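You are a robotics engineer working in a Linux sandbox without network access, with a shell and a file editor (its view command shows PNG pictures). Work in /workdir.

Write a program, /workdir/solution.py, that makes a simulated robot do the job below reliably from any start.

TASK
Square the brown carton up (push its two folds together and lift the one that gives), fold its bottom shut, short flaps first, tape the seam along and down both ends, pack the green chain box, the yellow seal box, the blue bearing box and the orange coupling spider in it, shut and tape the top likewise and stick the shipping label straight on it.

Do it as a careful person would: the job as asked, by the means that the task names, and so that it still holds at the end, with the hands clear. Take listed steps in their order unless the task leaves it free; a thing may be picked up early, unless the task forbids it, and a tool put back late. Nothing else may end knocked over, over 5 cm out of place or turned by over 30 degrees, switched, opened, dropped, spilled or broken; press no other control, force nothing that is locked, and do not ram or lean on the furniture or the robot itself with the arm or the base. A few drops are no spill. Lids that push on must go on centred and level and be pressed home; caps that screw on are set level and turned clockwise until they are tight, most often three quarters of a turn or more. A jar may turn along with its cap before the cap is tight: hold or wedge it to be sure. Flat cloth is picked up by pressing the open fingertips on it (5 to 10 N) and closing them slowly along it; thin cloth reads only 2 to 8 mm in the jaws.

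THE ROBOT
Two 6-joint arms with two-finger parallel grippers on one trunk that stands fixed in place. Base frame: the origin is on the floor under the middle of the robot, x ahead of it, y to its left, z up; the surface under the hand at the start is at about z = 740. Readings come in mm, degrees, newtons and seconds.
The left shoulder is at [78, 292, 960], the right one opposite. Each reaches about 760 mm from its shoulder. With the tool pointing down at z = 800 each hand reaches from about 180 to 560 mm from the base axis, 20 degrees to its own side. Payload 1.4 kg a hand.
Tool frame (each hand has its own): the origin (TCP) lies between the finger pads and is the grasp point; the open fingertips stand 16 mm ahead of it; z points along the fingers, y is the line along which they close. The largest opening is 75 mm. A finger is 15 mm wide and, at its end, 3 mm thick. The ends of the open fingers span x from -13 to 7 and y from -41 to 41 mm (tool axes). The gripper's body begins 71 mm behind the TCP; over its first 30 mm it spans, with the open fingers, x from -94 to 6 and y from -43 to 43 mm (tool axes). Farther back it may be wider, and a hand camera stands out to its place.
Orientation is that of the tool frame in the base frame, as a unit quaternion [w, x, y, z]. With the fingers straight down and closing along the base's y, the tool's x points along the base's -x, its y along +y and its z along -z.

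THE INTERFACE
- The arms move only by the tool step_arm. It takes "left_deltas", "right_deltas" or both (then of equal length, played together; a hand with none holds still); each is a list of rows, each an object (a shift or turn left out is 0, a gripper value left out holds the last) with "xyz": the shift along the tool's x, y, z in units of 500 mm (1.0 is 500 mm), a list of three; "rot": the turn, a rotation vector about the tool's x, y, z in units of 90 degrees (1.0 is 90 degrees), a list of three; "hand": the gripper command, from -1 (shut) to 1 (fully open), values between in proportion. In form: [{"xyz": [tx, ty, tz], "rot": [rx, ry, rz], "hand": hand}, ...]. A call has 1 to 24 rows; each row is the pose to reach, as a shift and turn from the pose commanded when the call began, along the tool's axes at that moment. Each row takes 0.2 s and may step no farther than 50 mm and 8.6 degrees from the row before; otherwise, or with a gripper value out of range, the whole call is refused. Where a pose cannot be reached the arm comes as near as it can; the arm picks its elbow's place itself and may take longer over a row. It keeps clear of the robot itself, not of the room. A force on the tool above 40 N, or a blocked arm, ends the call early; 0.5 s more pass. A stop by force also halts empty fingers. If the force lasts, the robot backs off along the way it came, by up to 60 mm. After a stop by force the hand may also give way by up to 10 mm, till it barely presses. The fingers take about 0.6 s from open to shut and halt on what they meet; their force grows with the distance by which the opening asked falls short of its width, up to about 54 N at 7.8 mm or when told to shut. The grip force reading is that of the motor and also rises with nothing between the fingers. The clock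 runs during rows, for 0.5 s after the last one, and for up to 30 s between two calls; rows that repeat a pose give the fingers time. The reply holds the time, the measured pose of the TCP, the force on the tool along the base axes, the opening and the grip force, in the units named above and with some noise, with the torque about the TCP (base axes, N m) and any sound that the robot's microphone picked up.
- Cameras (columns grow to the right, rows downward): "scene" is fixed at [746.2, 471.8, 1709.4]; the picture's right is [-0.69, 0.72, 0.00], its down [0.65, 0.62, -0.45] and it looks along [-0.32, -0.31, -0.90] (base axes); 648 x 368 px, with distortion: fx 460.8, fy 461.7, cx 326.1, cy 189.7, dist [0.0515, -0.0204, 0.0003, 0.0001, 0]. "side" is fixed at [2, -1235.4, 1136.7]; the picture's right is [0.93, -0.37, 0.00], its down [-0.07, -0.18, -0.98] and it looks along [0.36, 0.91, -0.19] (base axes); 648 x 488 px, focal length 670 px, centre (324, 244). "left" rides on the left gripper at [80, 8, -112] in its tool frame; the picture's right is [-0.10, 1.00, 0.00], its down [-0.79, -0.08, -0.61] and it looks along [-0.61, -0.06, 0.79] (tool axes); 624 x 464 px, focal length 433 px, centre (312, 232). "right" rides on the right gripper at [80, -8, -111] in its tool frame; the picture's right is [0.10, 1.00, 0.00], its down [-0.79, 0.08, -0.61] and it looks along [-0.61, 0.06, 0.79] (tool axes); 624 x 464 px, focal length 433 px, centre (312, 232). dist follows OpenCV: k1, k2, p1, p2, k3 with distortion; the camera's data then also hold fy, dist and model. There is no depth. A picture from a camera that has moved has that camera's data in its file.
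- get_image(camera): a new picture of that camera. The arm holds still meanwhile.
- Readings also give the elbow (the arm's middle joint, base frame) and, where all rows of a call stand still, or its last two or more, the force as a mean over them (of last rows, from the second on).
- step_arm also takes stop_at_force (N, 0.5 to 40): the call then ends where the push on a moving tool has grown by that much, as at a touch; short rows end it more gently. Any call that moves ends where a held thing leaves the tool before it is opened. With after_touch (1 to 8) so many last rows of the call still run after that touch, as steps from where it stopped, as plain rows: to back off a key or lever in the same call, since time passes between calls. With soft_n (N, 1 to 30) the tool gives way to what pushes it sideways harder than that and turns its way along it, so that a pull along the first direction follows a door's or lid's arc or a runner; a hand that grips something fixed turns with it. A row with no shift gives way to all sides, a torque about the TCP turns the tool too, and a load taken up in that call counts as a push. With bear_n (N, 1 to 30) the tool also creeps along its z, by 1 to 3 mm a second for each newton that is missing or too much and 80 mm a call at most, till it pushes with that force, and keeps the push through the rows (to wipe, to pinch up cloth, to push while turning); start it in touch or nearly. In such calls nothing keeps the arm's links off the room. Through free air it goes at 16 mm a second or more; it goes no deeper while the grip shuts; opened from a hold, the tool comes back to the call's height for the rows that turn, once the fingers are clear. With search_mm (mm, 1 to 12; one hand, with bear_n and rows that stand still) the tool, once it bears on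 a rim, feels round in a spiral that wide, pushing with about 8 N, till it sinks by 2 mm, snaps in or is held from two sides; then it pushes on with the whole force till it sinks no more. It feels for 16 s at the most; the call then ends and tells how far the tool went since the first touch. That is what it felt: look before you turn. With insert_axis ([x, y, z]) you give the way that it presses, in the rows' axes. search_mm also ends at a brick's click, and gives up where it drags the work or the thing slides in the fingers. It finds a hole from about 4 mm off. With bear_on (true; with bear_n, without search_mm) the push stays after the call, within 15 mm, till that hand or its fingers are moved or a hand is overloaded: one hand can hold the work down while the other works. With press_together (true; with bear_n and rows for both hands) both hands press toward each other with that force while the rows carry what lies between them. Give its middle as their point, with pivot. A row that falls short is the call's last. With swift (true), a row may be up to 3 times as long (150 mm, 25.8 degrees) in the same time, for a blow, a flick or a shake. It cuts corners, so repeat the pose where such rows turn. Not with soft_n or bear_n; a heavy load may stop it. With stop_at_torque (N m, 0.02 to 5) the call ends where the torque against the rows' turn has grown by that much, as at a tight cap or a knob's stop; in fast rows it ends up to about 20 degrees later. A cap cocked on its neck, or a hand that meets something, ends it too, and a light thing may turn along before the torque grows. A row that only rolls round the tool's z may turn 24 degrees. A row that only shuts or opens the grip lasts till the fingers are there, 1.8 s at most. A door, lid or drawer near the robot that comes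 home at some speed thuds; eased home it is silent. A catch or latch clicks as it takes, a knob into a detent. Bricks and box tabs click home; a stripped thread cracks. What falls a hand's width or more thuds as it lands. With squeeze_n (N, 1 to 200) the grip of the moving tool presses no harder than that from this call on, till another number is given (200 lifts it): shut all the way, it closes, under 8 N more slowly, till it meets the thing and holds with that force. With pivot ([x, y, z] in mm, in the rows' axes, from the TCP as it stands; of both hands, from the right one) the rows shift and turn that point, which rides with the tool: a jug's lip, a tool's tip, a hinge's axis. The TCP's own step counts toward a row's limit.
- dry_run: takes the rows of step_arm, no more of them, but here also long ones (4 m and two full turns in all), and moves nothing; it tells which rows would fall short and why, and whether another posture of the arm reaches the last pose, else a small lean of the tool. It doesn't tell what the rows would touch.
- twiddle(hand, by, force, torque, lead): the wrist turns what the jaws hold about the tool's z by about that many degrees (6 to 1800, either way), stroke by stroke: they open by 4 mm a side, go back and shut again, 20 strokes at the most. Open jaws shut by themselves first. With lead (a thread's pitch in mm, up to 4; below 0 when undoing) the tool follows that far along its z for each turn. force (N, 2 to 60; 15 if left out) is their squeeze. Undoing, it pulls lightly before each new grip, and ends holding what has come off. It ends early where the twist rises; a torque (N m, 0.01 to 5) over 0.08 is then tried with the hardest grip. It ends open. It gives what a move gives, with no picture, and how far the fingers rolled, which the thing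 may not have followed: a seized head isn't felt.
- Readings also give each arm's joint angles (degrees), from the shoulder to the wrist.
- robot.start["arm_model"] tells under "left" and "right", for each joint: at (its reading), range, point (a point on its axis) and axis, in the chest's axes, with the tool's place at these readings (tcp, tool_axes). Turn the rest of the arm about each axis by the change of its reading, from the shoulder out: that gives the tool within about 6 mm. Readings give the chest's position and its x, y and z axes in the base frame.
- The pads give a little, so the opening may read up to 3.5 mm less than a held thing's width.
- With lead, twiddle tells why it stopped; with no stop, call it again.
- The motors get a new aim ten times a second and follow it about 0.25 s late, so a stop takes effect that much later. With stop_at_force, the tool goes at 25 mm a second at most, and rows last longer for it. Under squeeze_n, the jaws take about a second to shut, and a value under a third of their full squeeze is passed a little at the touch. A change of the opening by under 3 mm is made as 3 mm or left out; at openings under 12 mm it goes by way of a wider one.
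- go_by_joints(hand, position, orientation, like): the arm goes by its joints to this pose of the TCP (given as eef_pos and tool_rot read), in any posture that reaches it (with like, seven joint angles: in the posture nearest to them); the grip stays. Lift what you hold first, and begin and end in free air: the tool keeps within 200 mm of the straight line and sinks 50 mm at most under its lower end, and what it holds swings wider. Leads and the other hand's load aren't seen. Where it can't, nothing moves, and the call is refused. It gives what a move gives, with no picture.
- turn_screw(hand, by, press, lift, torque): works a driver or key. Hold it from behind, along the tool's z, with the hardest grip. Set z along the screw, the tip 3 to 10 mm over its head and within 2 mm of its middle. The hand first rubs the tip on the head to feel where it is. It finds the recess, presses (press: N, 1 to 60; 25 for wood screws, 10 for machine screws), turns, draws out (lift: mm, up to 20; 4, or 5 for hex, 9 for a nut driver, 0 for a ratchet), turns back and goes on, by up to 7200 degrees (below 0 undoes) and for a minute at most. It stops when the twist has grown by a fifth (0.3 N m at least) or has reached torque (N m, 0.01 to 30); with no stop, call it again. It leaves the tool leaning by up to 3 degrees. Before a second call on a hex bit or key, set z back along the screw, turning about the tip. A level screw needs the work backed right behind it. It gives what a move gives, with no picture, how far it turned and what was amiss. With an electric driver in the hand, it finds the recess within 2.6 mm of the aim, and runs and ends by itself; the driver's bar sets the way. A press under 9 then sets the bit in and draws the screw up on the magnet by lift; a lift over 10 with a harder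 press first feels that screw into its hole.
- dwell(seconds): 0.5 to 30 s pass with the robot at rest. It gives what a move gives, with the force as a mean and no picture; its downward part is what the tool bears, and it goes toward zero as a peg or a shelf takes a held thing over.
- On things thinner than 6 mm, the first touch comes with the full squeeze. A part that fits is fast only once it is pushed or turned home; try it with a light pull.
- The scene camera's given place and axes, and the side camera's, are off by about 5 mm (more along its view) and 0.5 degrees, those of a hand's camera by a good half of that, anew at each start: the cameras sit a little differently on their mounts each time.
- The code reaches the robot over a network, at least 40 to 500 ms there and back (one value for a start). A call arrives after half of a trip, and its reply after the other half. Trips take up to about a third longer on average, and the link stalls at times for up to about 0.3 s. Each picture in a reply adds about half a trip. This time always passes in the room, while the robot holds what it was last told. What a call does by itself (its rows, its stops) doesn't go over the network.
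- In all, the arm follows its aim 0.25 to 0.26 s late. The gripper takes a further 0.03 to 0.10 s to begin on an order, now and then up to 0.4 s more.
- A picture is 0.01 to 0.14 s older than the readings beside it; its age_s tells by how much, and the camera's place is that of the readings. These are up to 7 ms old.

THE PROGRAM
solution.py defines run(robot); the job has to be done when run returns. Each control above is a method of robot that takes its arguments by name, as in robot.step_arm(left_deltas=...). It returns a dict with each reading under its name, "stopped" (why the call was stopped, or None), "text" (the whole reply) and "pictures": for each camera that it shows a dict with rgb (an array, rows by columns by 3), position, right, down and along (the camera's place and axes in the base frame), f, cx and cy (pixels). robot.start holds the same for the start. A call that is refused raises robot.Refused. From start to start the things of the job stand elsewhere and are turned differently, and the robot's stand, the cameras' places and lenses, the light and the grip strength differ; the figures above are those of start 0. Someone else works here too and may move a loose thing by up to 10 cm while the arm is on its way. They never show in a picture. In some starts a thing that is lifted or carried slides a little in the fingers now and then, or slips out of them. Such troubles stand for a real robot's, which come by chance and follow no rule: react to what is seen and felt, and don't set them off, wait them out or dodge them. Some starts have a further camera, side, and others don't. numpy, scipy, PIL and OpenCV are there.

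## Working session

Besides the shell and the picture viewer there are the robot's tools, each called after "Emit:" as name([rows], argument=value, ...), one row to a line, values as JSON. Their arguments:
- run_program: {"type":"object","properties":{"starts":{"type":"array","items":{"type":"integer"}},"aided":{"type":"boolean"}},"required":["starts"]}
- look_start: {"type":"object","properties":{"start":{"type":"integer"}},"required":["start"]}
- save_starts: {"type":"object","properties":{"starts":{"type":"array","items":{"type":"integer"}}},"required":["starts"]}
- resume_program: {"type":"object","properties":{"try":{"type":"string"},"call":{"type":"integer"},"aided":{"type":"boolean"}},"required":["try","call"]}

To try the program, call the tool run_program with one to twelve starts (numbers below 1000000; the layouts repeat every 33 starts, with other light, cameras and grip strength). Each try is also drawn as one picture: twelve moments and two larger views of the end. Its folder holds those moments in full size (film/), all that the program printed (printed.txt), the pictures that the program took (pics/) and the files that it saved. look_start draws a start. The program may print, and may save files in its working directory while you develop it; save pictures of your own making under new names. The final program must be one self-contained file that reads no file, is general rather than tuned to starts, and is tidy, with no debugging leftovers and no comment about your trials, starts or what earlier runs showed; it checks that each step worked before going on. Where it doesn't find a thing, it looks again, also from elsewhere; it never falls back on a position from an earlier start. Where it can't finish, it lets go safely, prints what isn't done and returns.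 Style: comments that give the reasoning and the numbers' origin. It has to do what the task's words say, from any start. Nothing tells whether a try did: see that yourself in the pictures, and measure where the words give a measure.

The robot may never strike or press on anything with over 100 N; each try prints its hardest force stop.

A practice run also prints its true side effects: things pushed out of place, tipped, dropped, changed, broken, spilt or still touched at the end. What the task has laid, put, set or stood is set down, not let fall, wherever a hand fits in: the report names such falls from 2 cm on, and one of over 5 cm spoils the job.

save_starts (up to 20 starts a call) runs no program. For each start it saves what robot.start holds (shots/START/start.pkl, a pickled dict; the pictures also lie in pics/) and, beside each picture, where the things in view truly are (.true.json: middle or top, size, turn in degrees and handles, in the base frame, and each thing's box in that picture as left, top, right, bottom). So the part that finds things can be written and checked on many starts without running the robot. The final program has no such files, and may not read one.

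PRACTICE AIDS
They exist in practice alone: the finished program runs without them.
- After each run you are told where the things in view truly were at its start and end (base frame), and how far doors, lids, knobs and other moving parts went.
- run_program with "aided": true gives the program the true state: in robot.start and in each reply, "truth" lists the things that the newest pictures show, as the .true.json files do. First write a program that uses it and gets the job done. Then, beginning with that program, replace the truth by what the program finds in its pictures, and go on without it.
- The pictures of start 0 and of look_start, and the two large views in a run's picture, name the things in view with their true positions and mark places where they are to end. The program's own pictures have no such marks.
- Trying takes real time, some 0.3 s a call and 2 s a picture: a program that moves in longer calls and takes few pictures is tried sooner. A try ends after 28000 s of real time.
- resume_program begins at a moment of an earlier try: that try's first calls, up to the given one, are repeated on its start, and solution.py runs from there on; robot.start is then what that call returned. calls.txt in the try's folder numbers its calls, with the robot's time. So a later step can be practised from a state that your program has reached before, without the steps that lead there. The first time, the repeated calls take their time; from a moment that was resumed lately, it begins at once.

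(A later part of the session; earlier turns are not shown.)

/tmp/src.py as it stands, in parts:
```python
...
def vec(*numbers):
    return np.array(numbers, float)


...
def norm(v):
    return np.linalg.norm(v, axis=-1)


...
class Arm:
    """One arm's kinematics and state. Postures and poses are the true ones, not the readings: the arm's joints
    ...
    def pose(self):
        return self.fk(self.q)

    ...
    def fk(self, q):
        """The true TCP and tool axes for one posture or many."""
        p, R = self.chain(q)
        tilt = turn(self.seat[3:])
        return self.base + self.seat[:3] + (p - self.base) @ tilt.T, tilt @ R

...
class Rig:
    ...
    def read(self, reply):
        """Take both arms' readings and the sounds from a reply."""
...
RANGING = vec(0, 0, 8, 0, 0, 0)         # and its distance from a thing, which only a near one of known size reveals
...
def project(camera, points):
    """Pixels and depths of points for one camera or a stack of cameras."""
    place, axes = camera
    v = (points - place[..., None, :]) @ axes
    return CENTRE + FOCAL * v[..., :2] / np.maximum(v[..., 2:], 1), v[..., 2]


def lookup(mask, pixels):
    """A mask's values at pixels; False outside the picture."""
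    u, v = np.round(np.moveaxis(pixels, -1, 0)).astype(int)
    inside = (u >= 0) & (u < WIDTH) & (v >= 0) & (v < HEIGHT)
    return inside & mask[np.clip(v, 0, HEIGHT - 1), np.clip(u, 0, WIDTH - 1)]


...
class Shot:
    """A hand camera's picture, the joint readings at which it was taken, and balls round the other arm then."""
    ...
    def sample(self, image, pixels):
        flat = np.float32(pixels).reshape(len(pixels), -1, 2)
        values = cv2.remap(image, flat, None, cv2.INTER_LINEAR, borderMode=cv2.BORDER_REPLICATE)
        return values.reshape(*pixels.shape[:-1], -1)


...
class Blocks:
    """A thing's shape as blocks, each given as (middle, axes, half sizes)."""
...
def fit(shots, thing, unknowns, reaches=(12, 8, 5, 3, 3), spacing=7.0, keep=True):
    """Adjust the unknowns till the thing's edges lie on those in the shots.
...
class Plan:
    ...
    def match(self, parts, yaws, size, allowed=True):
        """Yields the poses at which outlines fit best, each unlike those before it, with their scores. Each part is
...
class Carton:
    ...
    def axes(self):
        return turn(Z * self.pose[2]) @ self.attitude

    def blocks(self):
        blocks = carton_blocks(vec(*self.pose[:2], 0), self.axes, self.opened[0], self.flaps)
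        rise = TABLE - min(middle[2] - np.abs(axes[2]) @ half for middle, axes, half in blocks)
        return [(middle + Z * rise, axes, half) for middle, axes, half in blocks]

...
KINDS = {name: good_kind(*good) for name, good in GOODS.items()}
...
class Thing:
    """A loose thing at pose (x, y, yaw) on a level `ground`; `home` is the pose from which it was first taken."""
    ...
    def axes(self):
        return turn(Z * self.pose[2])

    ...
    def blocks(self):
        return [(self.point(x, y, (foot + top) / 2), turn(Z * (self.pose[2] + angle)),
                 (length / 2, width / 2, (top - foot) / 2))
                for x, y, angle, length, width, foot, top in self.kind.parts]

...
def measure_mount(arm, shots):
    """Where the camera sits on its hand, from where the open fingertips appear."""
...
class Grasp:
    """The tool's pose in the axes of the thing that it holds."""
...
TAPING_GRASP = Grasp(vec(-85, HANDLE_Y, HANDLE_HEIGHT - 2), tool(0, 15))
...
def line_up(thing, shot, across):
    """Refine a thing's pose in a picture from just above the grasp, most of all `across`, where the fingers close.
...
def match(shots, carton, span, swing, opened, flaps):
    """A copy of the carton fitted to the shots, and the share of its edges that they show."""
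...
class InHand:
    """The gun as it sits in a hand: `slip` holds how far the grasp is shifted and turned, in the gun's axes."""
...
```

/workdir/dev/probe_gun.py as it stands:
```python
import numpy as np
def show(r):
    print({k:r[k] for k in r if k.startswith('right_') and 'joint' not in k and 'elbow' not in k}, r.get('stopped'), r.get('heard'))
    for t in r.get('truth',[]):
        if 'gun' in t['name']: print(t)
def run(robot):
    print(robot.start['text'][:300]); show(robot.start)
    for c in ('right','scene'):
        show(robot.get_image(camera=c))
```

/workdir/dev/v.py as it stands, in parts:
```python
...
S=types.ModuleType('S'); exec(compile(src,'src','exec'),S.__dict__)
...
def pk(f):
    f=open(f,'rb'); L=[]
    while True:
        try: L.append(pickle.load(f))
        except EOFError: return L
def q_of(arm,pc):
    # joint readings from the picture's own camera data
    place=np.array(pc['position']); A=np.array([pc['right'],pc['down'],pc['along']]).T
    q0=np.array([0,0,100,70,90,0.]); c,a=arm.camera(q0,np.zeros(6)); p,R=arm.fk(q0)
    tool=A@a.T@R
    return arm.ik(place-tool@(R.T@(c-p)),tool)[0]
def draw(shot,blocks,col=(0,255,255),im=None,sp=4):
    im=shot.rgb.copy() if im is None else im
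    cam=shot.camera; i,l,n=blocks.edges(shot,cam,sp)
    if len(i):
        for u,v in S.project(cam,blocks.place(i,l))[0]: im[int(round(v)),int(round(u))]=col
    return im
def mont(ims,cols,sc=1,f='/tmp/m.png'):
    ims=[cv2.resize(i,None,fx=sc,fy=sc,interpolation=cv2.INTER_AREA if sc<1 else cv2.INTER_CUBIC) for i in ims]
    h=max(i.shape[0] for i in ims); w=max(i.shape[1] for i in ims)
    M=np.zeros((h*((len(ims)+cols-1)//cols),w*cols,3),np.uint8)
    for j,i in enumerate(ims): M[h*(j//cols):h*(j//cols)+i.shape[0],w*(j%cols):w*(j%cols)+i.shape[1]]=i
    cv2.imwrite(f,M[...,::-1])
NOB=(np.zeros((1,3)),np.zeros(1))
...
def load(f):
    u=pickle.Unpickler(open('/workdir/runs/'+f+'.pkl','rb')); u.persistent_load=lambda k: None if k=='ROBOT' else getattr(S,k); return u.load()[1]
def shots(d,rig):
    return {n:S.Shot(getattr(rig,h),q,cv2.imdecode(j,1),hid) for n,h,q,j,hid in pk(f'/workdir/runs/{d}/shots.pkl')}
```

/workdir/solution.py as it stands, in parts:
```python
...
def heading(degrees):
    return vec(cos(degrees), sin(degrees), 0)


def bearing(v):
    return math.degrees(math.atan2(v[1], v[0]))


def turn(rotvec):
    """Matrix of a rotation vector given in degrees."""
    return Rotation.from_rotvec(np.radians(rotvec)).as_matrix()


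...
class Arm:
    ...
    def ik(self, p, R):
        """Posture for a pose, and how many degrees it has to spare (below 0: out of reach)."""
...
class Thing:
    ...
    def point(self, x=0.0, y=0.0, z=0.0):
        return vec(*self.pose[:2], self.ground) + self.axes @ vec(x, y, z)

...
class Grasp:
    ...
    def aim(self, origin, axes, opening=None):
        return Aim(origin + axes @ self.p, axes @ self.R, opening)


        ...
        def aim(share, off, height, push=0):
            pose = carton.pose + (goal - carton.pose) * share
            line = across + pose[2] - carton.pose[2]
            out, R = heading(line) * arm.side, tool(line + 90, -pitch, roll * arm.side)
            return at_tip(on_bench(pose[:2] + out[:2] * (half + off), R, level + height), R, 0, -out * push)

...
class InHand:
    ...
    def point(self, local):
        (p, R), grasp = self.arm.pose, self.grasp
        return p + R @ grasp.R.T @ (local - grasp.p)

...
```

View /tmp/m.png

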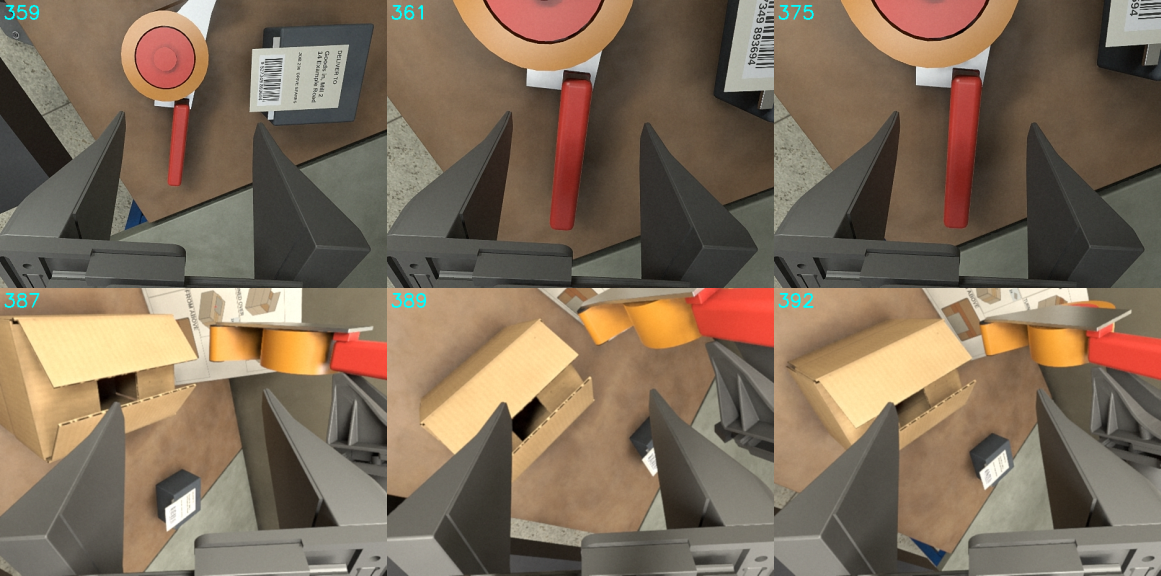

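```bash
cd /workdir && cat src/f_survey.py | sed -n 1,183p; grep -n -B3 -A3 'pick.*tape' runs/076_start65/log.txt | cut -c1-200 | head -50
```

```text
# --------------------------------------------------------------------------------------------------------------- survey

BENCH = Plan((130, -720), (900, 720), 5.0)
# The two fingertips' outlines in the left hand's picture, in pixels from the middle of each tip.
TIP_OUTLINES = vec([(-42.7, 53), (-4.5, 0.2), (4.7, 1), (12.5, 26), (13.3, 69)],
                   [(-1.5, 70), (-6.3, 27.8), (-4.2, 1.3), (4.5, -0.2), (46, 47.8)])


def overview(rig, arm):
    """Four pictures that cover an arm's half of the bench."""
    rig.go(rig.other(arm), REST)
    shots = [look(rig, arm, patch(vec(x, y * arm.side, TABLE), (160, 190)), (400, 520), 45)
             for x, y in ((330, 450), (620, 450), (620, 120), (330, 120))]
    # The bench top is the commonest brown; the carton is yellower, hence a lower percentile there.
    tones = np.concatenate([shot.tones[shot.clear] for shot in shots])
    brown = tones[(np.abs(tones[:, 1:] - 0.62) < 0.32).all(1)]
    arm.bench_tone = vec(*(np.percentile(brown[:, k], share) for k, share in enumerate((50, 50, 40))))
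    return shots


def measure_mount(arm, shots):
    """Where the camera sits on its hand, from where the open fingertips appear."""
    p, R = arm.pose
    tips = p + vec((6, -39 * arm.side, 16), (6, 39 * arm.side, 16)) @ R.T

    def pixels(shift):
        return project(arm.camera(arm.q, np.r_[shift, 0, 0, 0]), tips)[0]

    found = []
    for expected, corners in zip(pixels([0, 0, 0]), TIP_OUTLINES * (arm.side, 1)):
        points = np.concatenate([np.linspace(a, b, 8)[1:-1] for a, b in zip(corners, corners[1:])])
        normals = np.repeat(unit(np.diff(corners, axis=0)) @ vec([0, 1], [-1, 0]), 6, 0)
        places = expected + np.stack(np.meshgrid(*[np.arange(-28, 28.1, 0.5)] * 2), -1).reshape(-1, 1, 2)
        contrast = sum(np.minimum(norm(shot.sample(shot.tones, places + points + normals)
                                       - shot.sample(shot.tones, places + points - normals)), 1).mean(1)
                       for shot in shots)
        found.append(places[contrast.argmax(), 0])
    arm.mount[:3] = least_squares(lambda shift: (pixels(shift) - found).ravel(), np.zeros(3)).x


def spot_flat_carton(shots):
    """Rough place and turn of the flat carton, up to a half turn."""
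    card = BENCH.share(shots, TABLE + 8, COLOURS['card'])
    return Carton(next(BENCH.match([(card, rectangle(LONG + SHORT, 250))], np.arange(-135, 45, 3), 260))[1])


def calibrate(rig, carton):
    """Find both arms' errors from pictures of the flat carton, taken in postures as unlike as can be.
    Moves `carton` to its place and returns the pictures; None if they do not agree."""
    shots = []
    for arm in rig.arms[::-1]:
        rig.go(rig.other(arm), REST, 75)
        q, seen = viewpoints(rig, arm, patch(carton.middle, (180, 125), carton.pose[2]), (280, 460), 35, count=80000)
        q = q[seen.mean(1) >= min(0.6, np.percentile(seen.mean(1), 70))]
        chosen = [q[0]]
        while len(chosen) < 8:
            chosen.append(q[norm((q[:, None] - chosen) * (1, 1, 1, 1, 1, 0.6)).min(1).argmax()])
        for posture in sorted(chosen, key=lambda posture: posture[5]):
            if rig.route(arm, posture, 75) is not None:
                rig.go(arm, posture, 75)
                shots.append(snap(rig, arm))
        measure_mount(arm, [shot for shot in shots if shot.arm is arm])
    return shots if solve_errors(rig, shots, carton) else None


def solve_errors(rig, shots, carton):
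    """Fit the arms' errors and the carton's pose to the shots together. True if nearly all of them then agree."""
    # Spreads: the joints, the mount and the base may err about this much.
    errors = [unknown for arm in rig.arms for unknown in
              ((arm.offset, vec(0.7, 0.7, 0.7, 2.5, 2.5, 2.5)), (arm.mount, vec(0.5, 0.5, 0.5, 0.3, 0.3, 0.3)),
               (arm.seat, vec(6, 4, 4, 0.4, 0.7, 0)))]
    fit(shots, carton, errors + [(carton.pose, vec(15, 15, 3))], (45, 35, 25, 16, 10, 6, 4))
    # The slots between the flaps lie off the middle and tell the carton from its half-turned twin.
    shares = [[fit([shot], carton.moved(carton.pose + (0, 0, half)), [(shot.wobble, WOBBLE)], (4, 3), keep=False)
               for shot in shots] for half in (0, 180)]
    carton.pose[2] += 180 * np.mean(shares, 1).argmax()
    return np.percentile(np.max(shares, 0), 15) > 0.55


def bench_edges(shots):
    """The bench top's front, right and left edges: the sharpest steps between brown and not brown. Its sides are
    sought together, 1210 mm apart, as each is only partly in view."""
    brown = BENCH.share(shots, TABLE, COLOURS['brown'])
    xs, ys = BENCH.xy[:, 0, 0], BENCH.xy[0, :, 1]

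    def rise(profile):
        return np.convolve(np.pad(profile, (5, 4), 'edge'), np.repeat([1, -1], 5), 'valid')

    front = xs[np.argmax(rise(brown[:, np.abs(ys) < 450].mean(1)) * (xs < 450))]
    across, cells = rise(brown[(xs > front + 40) & (xs < front + 400)].mean(0)), int(1210 / BENCH.cell)
    right = ys[np.argmax(across[:-cells] - across[cells:])]
    return front, right, right + 1210


def card_boxes(shots):
    """The instruction card, an A3 sheet that leans back by 26 degrees on a stand, from the white strip at its foot."""
    foot = BENCH.share(shots, TABLE + 2, COLOURS['white']) - BENCH.share(shots, TABLE + 2, COLOURS['brown'])
    far_half = BENCH.xy[..., 0] > 500
    _, (x, y, yaw) = next(BENCH.match([(foot, rectangle(30, 420, 15))], np.arange(-18, 19, 2), 240, far_half))
    axes, leaning = turn(Z * yaw), turn(Z * yaw) @ turn(Y * 26)
    return [Box(vec(x, y, TABLE) + leaning @ vec(15, 0, 150), (20, 215, 152), leaning),
            Box(vec(x, y, TABLE) + axes @ vec(115, 0, 60), (85, 215, 60), axes)]


def side_wall(edge):
    """The room's wall, which stands some 145 mm beyond the bench's left edge."""
    return Box((400, edge + 235, 1000), (900, 100, 900))


class Bench:
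    """The bench top's edges, and the spot at which the carton is worked on."""

    def __init__(self, front, right, left):
        self.front, self.right, self.left = front, right, left
        # Nearer than 430 the leaning tape gun would meet the robot; the standing carton needs 120 of bench.
        self.spot = vec(max(430, front + 120), 20, TABLE)

    def bears(self, points, margin):
        x, y = points[..., 0], points[..., 1]
        return (x > self.front + margin) & (x < self.front + 560) & (y > self.right + margin) & (y < self.left - margin)


def vacant(rig, plan, thing):
    """The cells of a plan where a thing may be: on the bench, and not in the card or in another thing."""
    points = np.dstack([plan.xy, np.full(plan.xy.shape[:2], TABLE + 5)])
    return rig.bench.bears(points, 10) & np.all([box.distance(points) > 5 for box in rig.boxes([thing])], 0)


def survey(rig):
    """Calibrate the arms and find everything. Till then, the hands keep high, and off where card and wall may be."""
    stand = rig.fixtures
    rig.fixtures = stand + [Box((500, 0, 770), (400, 700, 60)), Box((850, 50, 900), (240, 320, 170)), side_wall(500)]
    for _ in range(3):
        for arm in rig.arms:
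            arm.offset, arm.seat, arm.mount = np.zeros((3, 6))
        shots = overview(rig, rig.left) + overview(rig, rig.right)
        carton = spot_flat_carton(shots)
        more = calibrate(rig, carton)
        if more:
            break
    else:
        raise Trouble('the flat carton was not found')
    rig.bench = Bench(*bench_edges(shots + more))
    rig.fixtures = stand + card_boxes(shots + more) + [side_wall(rig.bench.left)]
    rig.things.append(carton)
    rig.carton, rig.gun, rig.feeder, *_ = things = [carton, *map(Thing, ('tape gun', 'label feeder', *GOODS))]
    # The large things come first, as the tape roll is as orange as the spider.
    for thing in things[1:]:
        if not thing.locate(shots + more, BENCH, vacant(rig, BENCH, thing)):
            seek(rig, rig.left, thing)
        rig.things.append(thing)
    rig.go(rig.left, REST)


def sight(rig, thing, shot):
    """Find a thing in one picture, within 150 mm of where it was."""
    plan = Plan(thing.pose[:2] - 300, thing.pose[:2] + 300, 3.0)
    return thing.locate([shot], plan, (norm(plan.xy - thing.pose[:2]) < 150) & vacant(rig, plan, thing))


def seek(rig, arm, thing):
    """Look for a thing all over the bench, with more and more pictures."""
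    shots = []
    for hand in (arm, rig.other(arm)) * 2:
        shots += overview(rig, hand)
        if thing.locate(shots, BENCH, vacant(rig, BENCH, thing)):
            return
    raise Trouble(f'the {thing.name} was not found')


def find(rig, arm, thing):
    """Look for a thing where it was, from farther and from elsewhere each time, and then all over the bench."""
    shots = []
    for distance in ((240, 340), (300, 400), (400, 520)):
        try:
            shots.append(look(rig, arm, thing.points(), distance, 45 if shots else 60, unlike=shots))
        except Trouble:
            continue
        if sight(rig, thing, shots[-1]):
            return
    seek(rig, arm, thing)
3-## 0 clear the work spot
4-   sight 60 tape g True 0.43 [ 442.7 -265.1   10.8] 
5-   line_up True 0.87 [-2.5 -1.3  0.1]
6:   pick 68 tape g False g49
7-   sight 70 tape g True 0.52 [ 444.5 -265.9   10.5] 
8-   line_up True 0.84 [-3.   0.1  0.5]
9:   pick 78 tape g True g22
10-   put 84 [ 565. -330.   70.]
11-   sight 87 blue b True 1.00 [312.  268.   22.8] 
12-   line_up True 1.00 [-0.6  1.5  0.5]
--
51-## 8 tape the bottom seam
52-   sight 283 tape g True 0.49 [ 566.2 -331.4   70.4] 
53-   line_up True 0.79 [ 1.9  7.4 -0.9]
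54:   pick 291 tape g True g22
55-   measure 299 True 0.83 [ 3.9 -2.7 -7.5  0.6 -0.1  0.1]
56-   stroke 334 -133/-4/-52 -119/-4/-51* -119/-2/-26* -114/0/-1** -100/-6/17 -93/-7/4 -98/-7/4 -78/-3/4* -51/-2/3* -20/-2/3* 11/-4/4**
57-          40/-4/3** 68/-5/4** 89/-7/5* 115/-14/-11 122/-4/-21 111/-4/-19 110/-3/-21* 110/-2/-33* 110/-3/-49* 111/-3/-51 112/-2/-51S 148/-5/-33 158/-1/59
--
101-## 15 tape the top seam
102-   sight 578 tape g True 0.57 [ 563.1 -320.8   70.4] 
103-   line_up True 0.97 [-1.4  1.8  0.6]
104:   pick 586 tape g True g22
105-   measure 594 False 0.64 [-30.7 -23.4 -12.2  -1.5   2.7   4. ]
106-   measure 598 True 0.66 [-4.2 -4.6 -3.8 -2.4  4.4  0.8]
107-   stroke 639 -132/0/-53 -120/0/-52* -119/0/-28** -113/3/-2 -100/-1/19 -89/-9/2 -96/-4/2* -98/-3/1 -83/3/2 -54/1/1* -18/0/1**
--
124-   sight 762 tape g True 0.55 [ 564.1 -316.8   70.3] 
125-   sight 764 tape g True 0.55 [ 565.4 -316.    70.3] 
126-   line_up True 0.77 [-0.1  0.4  0. ]
127:   pick 772 tape g True g22
128-   put 778 [ 441.5 -265.8   11. ]
129-   sight 780 tape g True 0.57 [ 445.9 -264.3   11.3] 
130-MARK k19 781 t=1819 real=3751
```

```bash
cd /workdir/dev && cat > trange.py <<'E'
from v import *
import re
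from multiprocessing import Pool
NAMES={n[:6]:n for n in S.KINDS}
def one(d):
    rig=load(d+'/k0'); sh=shots(d,rig); L=open(f'/workdir/runs/{d}/log.txt').read().split('\n'); out=[]
    for i,l in enumerate(L):
        m=re.match(r'\s+sight (\d+) (.{6}) True [\d.]+ \[(.*?)\]',l)
        if m and 'line_up' in L[i+1]:
            n=min(k for k in sh if k>int(m.group(1))); s=sh[n]; t=S.Thing(NAMES[m.group(2)]); t.pose[:]=[float(x) for x in m.group(3).split()]
            R=s.arm.fk(s.reading+s.arm.offset)[1]
            p0=t.pose.copy(); S.line_up(t,s,R[:,1]); w=s.wobble[2]
            share=S.fit([s],t,[(t.pose,S.vec(5,5,2)),(s.wobble,S.vec(0,0,15,0,0,0))],(6,4,3,3),3.0)
            mm=next((re.findall(r'-?[\d.]+',x.split('[')[1]) for x in L[i+2:i+6] if 'measure' in x and 'True' in x),None)
            out.append(f'{t.name[0]}{n}:{w:.0f}/{s.wobble[2]:.0f}'+(f'({mm[2]})' if mm else '')+('?' if share<0.6 else ''))
    return d+' '+' '.join(out)
if __name__=='__main__':
    ds=[os.path.basename(d) for d in sorted(glob.glob('/workdir/runs/07[36]_*'))]
    for r in Pool(4).imap(one,ds): print(r)
E
nproc; time python3 trange.py
```

```text
2
073_start35 t62:-4/-4 b80:-5/-5 o95:-2/-2 t253:3/3(1.8) g371:-0/-0 g387:-2/-2 y413:-3/-3 b433:-4/-4 o454:-2/-2 t563:3/2(2.5) t727:-2/-2
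073_start37 t60:-3/-3 o77:-7/-7 t251:4/4(0.6) g367:-4/-4 y403:-5/-5 b423:-5/-6 o444:-7/-8 t550:3/3(-0.4) t718:-1/-0
073_start40 t61:-4/-4 b77:-6/-6 y91:-3/-3 o106:-5/-6 g122:-4/-4 t296:-2/-10(4.5) g412:-1/-1 y441:-2/-2 y453:-1/-1 b471:-5/-5 o489:-6/-7 t603:-3/-13(9.5) t773:-5/-5
Still running in the background as job /tmp/bash_jobs.1000/bc7e20f265ba (pid 7081).
```

```bash
kill -- -$(cat /tmp/bash_jobs.1000/bc7e20f265ba/pid); cd /workdir/dev && free -g | head -2; python3 - <<'E'
import re
s=open('trange.py').read()
s=s.replace("sh=shots(d,rig);","raw={r[0]:r for r in pk(f'/workdir/runs/{d}/shots.pkl')}; sh=raw;").replace("s=sh[n]; t=","_,h,q,j,hid=raw[n]; s=S.Shot(getattr(rig,h),q,cv2.imdecode(j,1),hid); t=").replace("Pool(4).imap","map")
open('trange.py','w').write(s)
E
time OMP_NUM_THREADS=1 timeout 500 python3 trange.py
```

```text
               total        used        free      shared  buff/cache   available
Mem:               3           2           1           0           0           1
073_start35 t62:-4/-4 b80:-5/-5 o95:-2/-2 t253:3/3(1.8) g371:-0/-0 g387:-2/-2 y413:-3/-3 b433:-4/-4 o454:-2/-2 t563:3/2(2.5) t727:-2/-2
073_start37 t60:-3/-3 o77:-7/-7 t251:4/4(0.6) g367:-4/-4 y403:-5/-5 b423:-5/-6 o444:-7/-8 t550:3/3(-0.4) t718:-1/-0
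073_start40 t61:-4/-4 b77:-6/-6 y91:-3/-3 o106:-5/-6 g122:-4/-4 t296:-2/-10(4.5) g412:-1/-1 y441:-2/-2 y453:-1/-1 b471:-5/-5 o489:-6/-7 t603:-3/-13(9.5) t773:-5/-5
073_start42 t61:-4/-4 b78:-5/-5 o93:-7/-7 g108:-3/-3 g125:-4/-3 t301:15/17 g427:-2/-2 y459:-2/-2 y488:-2/-2 b507:-5/-5 b522:-5/-5 o544:-5/-5 t652:15/18(1.6) t829:-3/-3
073_start44 t60:-3/-4 b76:-6/-7 o91:-6/-7 g107:-3/-3 g120:-3/-3 t295:-0/-0(3.) g409:-3/-3 y436:-2/-2 b455:-6/-6 b471:-5/-5 o493:-6/-6 t596:0/0(5.8) t771:-3/-3
073_start46 t63:-3/-3 y80:-4/-4 g95:-3/-3 g109:-1/-1 b127:-3/-2 o144:-5/-5 t315:-3/-3(-2.6) g428:-1/-1 y463:-2/-2 b482:-5/-5 b496:-0/-0 o516:-7/-7 t628:-3/-3 t670:-1/-1(-0.3) t755:3/3(-2.1) t924:-2/-1
073_start47 t62:-3/-3 b78:-9/-9 y93:-8/-9 g107:-8/-8 o124:-8/-9 t287:0/0(3.8) t367:-1/-1(5.8) g482:-7/-7 y509:-5/-5 b529:-9/-9 o550:-8/-10 t651:-0/-0(2.6) t825:-5/-5
073_start48 t61:-5/-5 b78:-6/-6 o93:-8/-8 t251:-1/-1(4.5) g360:-4/-4 g375:-5/-5 g389:-2/-2 g405:-2/-2 y432:-2/-2 b451:-5/-5 o472:-7/-8 t570:2/3(3.1)
073_start49 t61:-4/-4 b78:-6/-6 b90:-6/-7 o105:-9/-10 g121:-5/-5 t323:1/1 g440:-3/-3 y474:-7/-7 b492:-4/-5 o513:-9/-9 t621:1/0(2.7) t787:-3/-3
073_start50 t59:-0/-0 g76:-6/-6 y91:-2/-2 o107:-9/-8 t278:-9/-11(-5.2) g391:-6/-6 y419:-6/-6 b440:-5/-5 b457:-5/-5 o478:-8/-9 t590:1/-9 t765:8/10 t785:0/0 t803:-0/-1 t845:1/0
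076_start33 t61:-1/-1 b77:-10/-10 g91:-6/-6 t266:21/24(-1.6) g387:-6/-7 y414:-7/-7 y426:-6/-6 b445:-10/-10 o466:-12/-12 t571:21/24(-3.7) t745:0/0
076_start34 t62:-4/-4 b79:-6/-6 b94:-7/-7 g110:-5/-5 t267:14/19(5.1) g382:-3/-3 y413:-5/-5 b433:-6/-7 o451:-8/-9 t555:1/1 t727:-2/-2
076_start39 t60:-3/-3 y77:-6/-6 b92:-5/-5 b105:-7/-7 t265:-0/-0(2.1) g382:2/2 g425:-8/-8 g442:-3/-3 y468:-9/-9 b485:-3/-3
076_start52 t61:-3/-4 b79:-3/-3 y93:-2/-2 g109:-1/-1 t281:3/3(2.9) g399:3/3 y425:-2/-2 y439:-3/-3? y457:2/1 b479:-3/-3 o500:-5/-5 t617:2/2(-0.7) t788:-2/-3
076_start55 b61:-8/-8 o76:-11/-11 g90:-6/-6 y106:-1/-1 t284:-3/-3 t299:0/0(0.4) g418:-6/-6 y444:-7/-7 b463:-8/-8 o481:-11/-11 t593:2/2(4.2) t759:-1/-1
076_start56 t60:-4/-4 o77:-7/-8 y93:-3/-3 b109:-1/-1 t266:1/1(-0.1) g381:-1/-1 y407:0/-0 b427:1/1 o449:-6/-6 t550:1/1(6.) t720:-4/-4
076_start58 t63:-6/-6 b80:-6/-6 o95:-8/-8 t254:0/0(6.) t340:-1/-1(1.7) g455:-3/-3 g471:-2/-2 y499:-1/-1 y530:-6/-6 b548:-5/-5 o569:-8/-8 t674:-1/-1(7.4) t846:-6/-6
076_start59 t62:-4/-4 y77:-5/-5 g91:-5/-5 b105:-5/-5 o121:-6/-7 t308:1/1(3.2) g422:-2/-2 y450:-1/-2 b471:-3/-3 o490:1/4 t598:-2/-2(1.4) t761:-4/-4
076_start61 t61:-2/-2 y78:-4/-5 o94:-9/-10 g109:-6/-7 t308:19/22(-2.8) g429:-6/-6 y459:-2/-2 b478:-4/-5 o497:-8/-8 t610:3/3(-3.7) t778:-0/-0
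076_start63 t62:-2/-3 o77:-11/-12 g91:-7/-7 y106:-4/-4 t259:2/3(-0.6) g377:-7/-7 y404:-5/-5 b427:-7/-7 o447:-3/-5 t563:2/2 t603:-1/-1(0.5) t763:-2/-1
076_start64 t62:-0/-0 b79:-5/-5 g95:-5/-5 o110:-8/-9 y125:-2/-1 t284:0/0(2.1) g402:-4/-4 y431:-2/-2 b450:-5/-5 o469:-7/-7 t585:3/4(2.3) t762:2/2
076_start65 t62:0/0 t72:2/2 b89:-6/-6 b102:-6/-6 y116:-5/-5 o131:-7/-7 t285:21/27(-7.5) g401:-5/-5 y429:-3/-3 b449:-7/-7 o469:-7/-8 t580:4/4(-3.8) t767:3/3
real	0m23.877s
user	0m23.252s
sys	0m0.402s
```

```bash
cd /workdir/dev && cat > t86.py <<'E'
from v import *
def pic(d,n):
    f=glob.glob(f'/workdir/runs/{d}/pics/{n:03d}_*.png')[0]; return np.ascontiguousarray(cv2.imread(f)[...,::-1]),json.load(open(f[:-3]+'json'))
if __name__=='__main__':
    d='077_start86'; arm=S.Arm('right'); sh={}
    for n in (30,32,35,39,42,46,49,51,359,361,373,375):
        rgb,pc=pic(d,n); arm.reading=np.zeros(6); sh[n]=S.Shot(arm,q_of(arm,pc),rgb,NOB)
    print(list(pc))
    arm.reading=sh[30].reading; S.measure_mount(arm,[sh[n] for n in (30,32,35,39,42,46,49,51)]); print(arm.mount)
    ims=[]
    for n in (361,375):
        s=sh[n]; p,R=arm.fk(s.reading); print(n,s.reading,p,R[:,2]*100)
        arm.reading=s.reading
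        g=S.Grasp(S.TAPING_GRASP.p+70*S.Z,S.TAPING_GRASP.R); h=S.InHand(arm,g)
        im=draw(s,S.Blocks(h.blocks()),sp=1); ims.append(im)
    mont(ims,2,1)
E
python3 t86.py
```

```text
['position', 'right', 'down', 'along', 'f', 'cx', 'cy', 'age_s']
[ 5.5  0.6 -0.5  0.   0.   0. ]
361 [-42.6  19.8 119.2  45.5  78.1  74.8] [ 321.8 -437.6  836.6] [  8.3  20.4 -97.5]
375 [-46.4  22.2 115.6  47.4  77.8  72.4] [ 318.4 -460.9  837.7] [  9.1  21.  -97.3]
```

View /tmp/m.png

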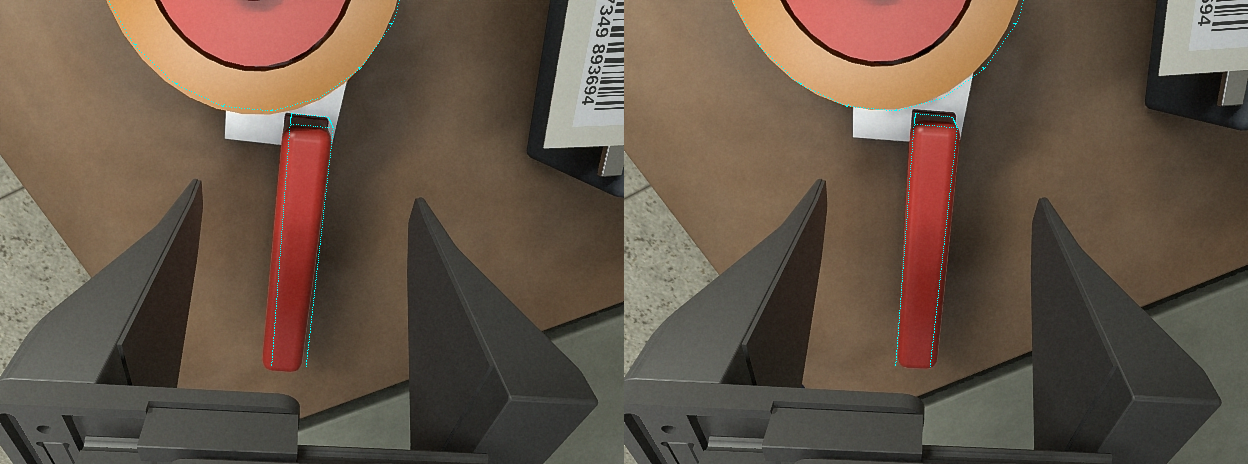

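```bash
cd /workdir/dev && cat > t86b.py <<'E'
from t86 import *
d='077_start86'; arm=S.Arm('right'); arm.mount[:3]=5.5,0.6,-0.5
for n in (361,375):
    rgb,pc=pic(d,n); arm.reading=np.zeros(6); s=S.Shot(arm,q_of(arm,pc),rgb,NOB); arm.reading=s.reading
    g=S.Grasp(S.TAPING_GRASP.p+70*S.Z,S.TAPING_GRASP.R); p,R=arm.pose
    # pretend the calibration made the tool level as planned
    yaw=S.bearing((R@g.R.T)[:,0]); t=S.Thing('tape gun'); t.pose[:]=*(p-S.turn(S.Z*yaw)@g.p)[:2],yaw
    a=S.TAPING_GRASP.aim(t.point(z=70),t.axes); s.reading=arm.ik(a.p,a.R)[0]; p0=t.pose.copy()
    for dx in (-6,-3,0,3,6):
        t.pose[:]=p0+S.heading(yaw)*dx; s.wobble[:]=0
        S.line_up(t,s,a.R[:,1]); print(n,dx,((t.pose-p0)*(1,1,0))@t.axes,t.pose[2]-p0[2],s.wobble[2])
E
python3 t86b.py; cd ..; cp dev/probe_gun.py solution.py
```

```text
361 -6 [4.6 1.5 0. ] -0.9068590782458941 16.24917077746057
361 -3 [5.  1.5 0. ] -0.9472408547778031 17.252715742519886
361 0 [5.4 1.4 0. ] -0.9874872590957153 18.289026067175282
361 3 [7.3 1.3 0. ] -1.0424423121000075 19.09926419189539
361 6 [11.5  1.2  0. ] -1.0757082215727607 18.9653124648746
375 -6 [-3.3 -0.6  0. ] 0.6506490310092232 -0.7254133855924179
375 -3 [0.9 0.  0. ] 0.8446116894960838 2.3976761916695346
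375 0 [6.9 1.8 0. ] 0.9635917922746344 18.164233053784923
375 3 [7.3 1.8 0. ] 0.9345088060192452 19.0498714598636
375 6 [12.   1.5  0. ] 0.830091044174452 17.847207266606375
```

Emit:
resume_program(try="077_start86", call=335, aided=true)

```text
start 86: the program ran to its end; ended at 694 s after 2 calls; force stops 0; side effects: sp gun is still touched; picture: runs/080_start86/film.png
truly, at the start (base frame, mm): brown carton middle [402.0, 56.0, 742.0], turned -90.0 degrees; green chain box middle [406.0, 277.0, 752.0], turned 93.0 degrees; brown carton inside top [357.0, 56.0, 818.0], turned -90.0 degrees; yellow seal box middle [306.0, 366.0, 755.0], turned -10.0 degrees; blue bearing box middle [563.0, 230.0, 750.0], turned 64.0 degrees; orange coupling spider middle [249.0, 227.0, 749.0], turned 38.0 degrees; shipping label middle [481.0, -442.0, 815.0], turned -112.0 degrees; brown carton back bottom flap middle [313.0, -94.0, 751.0], turned to 0.0 degrees (shut 90.0, open 0.0); brown carton front bottom flap middle [313.0, 56.0, 742.0], turned to 0.0 degrees (shut 90.0, open 0.0); brown carton right bottom flap middle [317.0, -124.0, 744.0], turned to -0.0 degrees (shut 90.0, open 0.0); brown carton left bottom flap middle [317.0, 86.0, 748.0], turned to 0.0 degrees (shut 90.0, open 0.0); brown carton back wall middle [402.0, -94.0, 751.0], turned to 178.0 degrees (shut 90.0, open 0.0); brown carton left wall middle [402.0, 86.0, 748.0], turned to 2.0 degrees (shut 90.0, open 0.0); brown carton back top flap middle [490.0, -94.0, 751.0], turned to 0.0 degrees (shut 90.0, open 0.0); brown carton front top flap middle [491.0, 56.0, 742.0], turned to 0.0 degrees (shut 90.0, open 0.0); brown carton left top flap middle [487.0, 86.0, 748.0],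 turned to 0.0 degrees (shut 90.0, open 0.0)
truly, at the end (base frame, mm): brown carton middle [405.0, -52.0, 866.0], turned -22.0 degrees; green chain box middle [422.0, 402.0, 752.0], turned 165.0 degrees; brown carton inside top [433.0, 19.0, 911.0], turned -22.0 degrees; yellow seal box middle [256.0, 464.0, 755.0], turned 90.0 degrees; blue bearing box middle [597.0, 387.0, 750.0], turned 76.0 degrees; orange coupling spider middle [332.0, 430.0, 749.0], turned -135.0 degrees; shipping label middle [481.0, -442.0, 815.0], turned -112.0 degrees; red tape gun middle [331.0, -414.0, 769.0], turned 60.0 degrees; label feeder middle [505.0, -452.0, 777.0], turned -112.0 degrees; brown carton front top flap middle [405.0, -51.0, 778.0], turned to 1.1 degrees (shut 90.0, open 0.0)
truly, parts that move: brown carton back bottom flap turns from 90 (shut) to 0 (open) degrees: 0 at the start, 0 to 90.3 on the way, 49.9 at the end; brown carton front bottom flap turns from 90 (shut) to 0 (open) degrees: 0 at the start, -0.2 to 90.3 on the way, 50.6 at the end; brown carton right bottom flap turns from 90 (shut) to 0 (open) degrees: -0 at the start, -0 to 157.6 on the way, 87.7 at the end; brown carton left bottom flap turns from 90 (shut) to 0 (open) degrees: 0 at the start, 0 to 156.2 on the way, 87.7 at the end; brown carton back wall turns from 90 (shut) to 0 (open) degrees: 178 at the start, 45 to 178 on the way, 91 at the end; brown carton left wall turns from 90 (shut) to 0 (open) degrees: 2 at the start, 2 to 135 on the way, 89 at the end; brown carton back top flap turns from 90 (shut) to 0 (open) degrees: 0 at the start, 0 to 3.1 on the way, 1.2 at the end; brown carton front top flap turns from 90 (shut) to 0 (open) degrees: 0 at the start, -0.6 to 3.1 on the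 way, 1.1 at the end
time_s: 692.7
left_eef_pos: [241.2, 331.5, 1230.1]
left_tool_rot: [0.457, -0.067, 0.886, 0.046]
left_force: [0.5, 0.8, -0.3]
left_mean force: [0.09, 0.4, -0.11]
left_torque: [0.04, 0.0, 0.01]
left_grip_width: 75.0
left_grip_force: 0.2
left_joint angles: [-8.8, -30.6, 0.0, 74.7, 81.2, 90.9, -0.7]
lef
{'right_eef_pos': [320.9, -457.0, 763.8], 'right_tool_rot': [-0.069, 0.852, 0.511, 0.089], 'right_force': [-1.4, 0.5, 2.3], 'right_mean force': [-0.75, 0.77, 1.63], 'right_torque': [-0.13, 0.1, -0.08], 'right_grip_width': 21.8, 'right_grip_force': 54.9} None None
{'name': 'red tape gun', 'centre': [331.0, -414.0, 769.0], 'size': [307.0, 125.0, 58.0], 'yaw': 60.0, 'tilt': 0, 'foot_top_z': [740.0, 798.0], 'handles': [[300.0, -503.0, 769.0]]}
{} None None
{'name': 'red tape gun', 'centre': [331.0, -414.0, 769.0], 'size': [307.0, 125.0, 58.0], 'yaw': 60.0, 'tilt': 0, 'foot_top_z': [740.0, 798.0], 'handles': [[300.0, -503.0, 769.0]]}
{} None None
{'name': 'red tape gun', 'centre': [331.0, -414.0, 769.0], 'size': [307.0, 125.0, 58.0], 'yaw': 60.0, 'tilt': 0, 'foot_top_z': [740.0, 798.0], 'handles': [[300.0, -503.0, 769.0]]}
```

```bash
cd /workdir && cp solution_077.py solution.py; ls runs/080_start86/pics | tail -5; ls runs/078_start86/pics | tail -5; cd dev; cat > t86c.py <<'E'
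from t86 import *
arm=S.Arm('right'); arm.mount[:3]=5.5,0.6,-0.5; ims=[]
for d in ('080_start86','078_start86'):
    n=int(sorted(glob.glob(f'/workdir/runs/{d}/pics/*_right.png'))[-1].split('/')[-1][:3])
    rgb,pc=pic(d,n); arm.reading=np.zeros(6); s=S.Shot(arm,q_of(arm,pc),rgb,NOB); arm.reading=s.reading
    h=S.InHand(arm,S.TAPING_GRASP); ims.append(draw(s,S.Blocks(h.blocks()),sp=1))
mont(ims,2,1)
E
python3 t86c.py
```

```text
381_right.json
381_right.png
382_scene.json
382_scene.png
384_right.json
384_right.png
385_scene.json
385_scene.png
```

View /tmp/m.png

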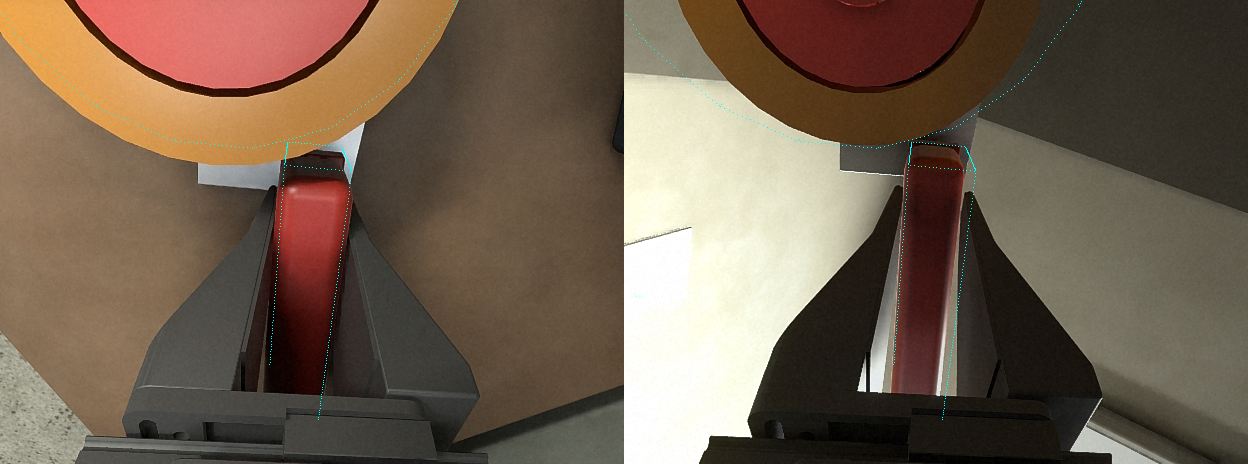

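```bash
cd /workdir
cd dev; cat > trim.py <<'E'
from t86 import *
arm=S.Arm('right'); arm.mount[:3]=5.5,0.6,-0.5; ims=[]
def slid(h,shot,R1=54,R2=39.5):
    steps=np.arange(-28,28.1,1.0)
    shifts=np.stack(np.meshgrid(steps,np.arange(-6,6.1,1.5),steps),-1).reshape(-1,1,3)
    spokes=np.array([S.heading(a) for a in range(130,231,5)])
    (p,R),g=h.arm.pose,h.grasp
    def tones(r):
        P=p+(spokes*r+52*S.Z-shifts-g.p)@g.R@R.T
        px=S.project(shot.camera,P.reshape(-1,3))[0].reshape(len(shifts),-1,2)
        return shot.sample(shot.soft,px),S.lookup(shot.clear,px)
    sc=0
    for r in (R1,R2):
        (a,ka),(b,kb)=tones(r-1),tones(r+1); sc=sc+(np.sqrt(np.minimum(S.norm(a-b),0.8))*ka*kb).mean(1)/2
    k=sc.argmax(); far=S.norm(shifts[:,0]-shifts[k,0])>8
    return shifts[k,0],sc[k],sc[far].max(),shifts[far][sc[far].argmax(),0]
def show(h,shot):
    im=shot.rgb.copy()
    for r in (54,39.5):
        for u,v in S.project(shot.camera,np.array([h.point(S.heading(a)*r+52*S.Z) for a in range(90,271,2)]))[0]: cv2.circle(im,(int(round(u)),int(round(v))),1,(0,255,255),-1)
    return im[:230]
if __name__=='__main__':
  for d,n,up in (('080_start86',381,0),('078_start86',384,0),('079_start86',391,0),('077_start86',375,70)):
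    rgb,pc=pic(d,n); arm.reading=np.zeros(6); s=S.Shot(arm,q_of(arm,pc),rgb,NOB); arm.reading=s.reading
    h=S.InHand(arm,S.Grasp(S.TAPING_GRASP.p+up*S.Z,S.TAPING_GRASP.R))
    for R2 in (38,39,40,41): print(n,R2,*slid(h,s,54,R2))
    h.slip[:3]=slid(h,s)[0]; ims.append(show(h,s))
  mont(ims,2,1)
E
python3 trim.py
```

```text
381 38 [ 4.  0. -2.] 0.85183537 0.805588 [ 6.  -1.5  6. ]
381 39 [ 4.  0. -2.] 0.85003376 0.773404 [  1.    1.5 -11. ]
381 40 [ 3.  0. -3.] 0.7620199 0.7161186 [  1.    1.5 -11. ]
381 41 [ 1.   1.5 -9. ] 0.65184987 0.62064445 [ -1.    4.5 -18. ]
384 38 [ 5.  0. 28.] 0.87957597 0.797341 [ 3.  0. 20.]
384 39 [ 4.  0. 26.] 0.87141585 0.768084 [ 2.   1.5 17. ]
384 40 [ 4.  0. 26.] 0.81124145 0.7342996 [ 2.   1.5 17. ]
384 41 [ 4.  0. 27.] 0.69646 0.6718929 [ 2.  0. 17.]
391 38 [ 5.  0. 28.] 0.8845403 0.80135584 [ 3.   1.5 20. ]
391 39 [ 5.  0. 28.] 0.87392455 0.80461526 [ 3.   1.5 20. ]
391 40 [ 4.  0. 26.] 0.8155494 0.7316079 [ 2.   1.5 18. ]
391 41 [ 4.  0. 26.] 0.70278883 0.6812037 [ 2.  3. 16.]
375 38 [ 1.  -1.5  4. ] 0.86308384 0.8487865 [-1.  0. -6.]
375 39 [ 0.  -1.5  1. ] 0.85724163 0.8350638 [-1.  0. -7.]
375 40 [-2.  0. -9.] 0.7723685 0.75653255 [-1.  -1.5 -1. ]
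375 41 [ -3.   0. -15.] 0.66466534 0.6417097 [-2.  0. -7.]
```

View /tmp/m.png

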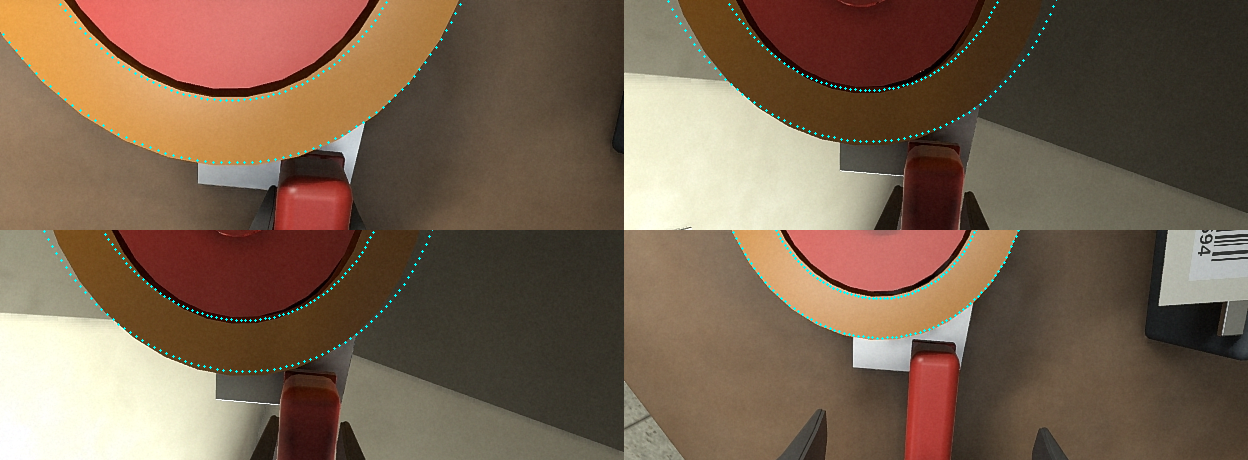

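```bash
cd /workdir/dev && cat > trange2.py <<'E'
from v import *
import re
def rims(t,shot):
    shifts=np.mgrid[-18:19,-15:16:1.,-16:17:2].reshape(3,-1,1).transpose(1,2,0)
    spokes=np.array([S.heading(a) for a in range(100,261,6)]); sc=0
    for r in (54,38.2):
        T=[]
        for dr in (-.8,.8):
            P=t.point()+(spokes*(r+dr)+52*S.Z+shifts)@t.axes.T
            px=S.project(shot.camera,P.reshape(-1,3))[0].reshape(len(shifts),-1,2); T.append(shot.sample(shot.soft,px))
        sc=sc+(np.sqrt(S.norm(T[0]-T[1]))*S.lookup(shot.clear,px)).sum(1)/(S.lookup(shot.clear,px).sum(1)+2)
    return shifts[sc.argmax(),0]
R0=S.RANGING.copy(); rows=[]
for d in [os.path.basename(d) for d in sorted(glob.glob('/workdir/runs/07[36]_*'))]:
    rig=load(d+'/k0'); raw={r[0]:r for r in pk(f'/workdir/runs/{d}/shots.pkl')}; L=open(f'/workdir/runs/{d}/log.txt').read().split('\n')
    for i,l in enumerate(L):
        m=re.match(r'\s+sight (\d+) tape g True [\d.]+ \[(.*?)\]',l)
        if m and 'line_up' in L[i+1] and any(' measure ' in x for x in L[i+2:i+5]):
            n=min(k for k in raw if k>int(m.group(1))); _,h,q,j,hid=raw[n]; s=S.Shot(getattr(rig,h),q,cv2.imdecode(j,1),hid); t=S.Thing('tape gun'); p0=np.array([float(x) for x in m.group(2).split()])
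            R=s.arm.fk(s.reading+s.arm.offset)[1]; t.pose[:]=p0; ax=t.axes; ref=rims(t,s); row=[*ref]
            for w,rg in ((18,1),(18,0),(21,1),(21,0.1)):
                S.KINDS['tape gun'].parts[0]=(-122,-26.,0,125,w,12,44); S.RANGING[:]=R0*rg
                t.pose[:]=p0; s.wobble[:]=0; S.line_up(t,s,R[:,1]); e=((t.pose-p0)*(1,1,0))@ax-ref; row+=[e[0],e[1],s.wobble[2]]
            rows.append(row)
A=np.array(rows); print(len(A)); print(A.mean(0)); print(A.std(0)); print(A.min(0)); print(A.max(0))
E
time OMP_NUM_THREADS=1 timeout 550 python3 trange2.py
```

```text
46
[ 0.2  0.4  0.1  1.4  0.1  3.2  0.3  0.2  0.  -0.7  0.1 -2.3  0.1  0.1 -0.3]
[1.5 2.5 3.1 2.5 0.6 6.7 0.5 0.6 0.  0.9 0.4 2.6 0.3 0.4 0.3]
[-4.  -3.  -4.  -4.3 -1.3 -8.6 -1.3 -1.1  0.  -3.6 -0.9 -7.4 -0.6 -0.9 -0.8]
[ 3.  10.   8.   8.3  1.7 21.1  1.   1.8  0.   1.2  0.8  6.   0.6  0.7  0.4]
real	0m33.462s
user	0m32.308s
sys	0m1.684s
```

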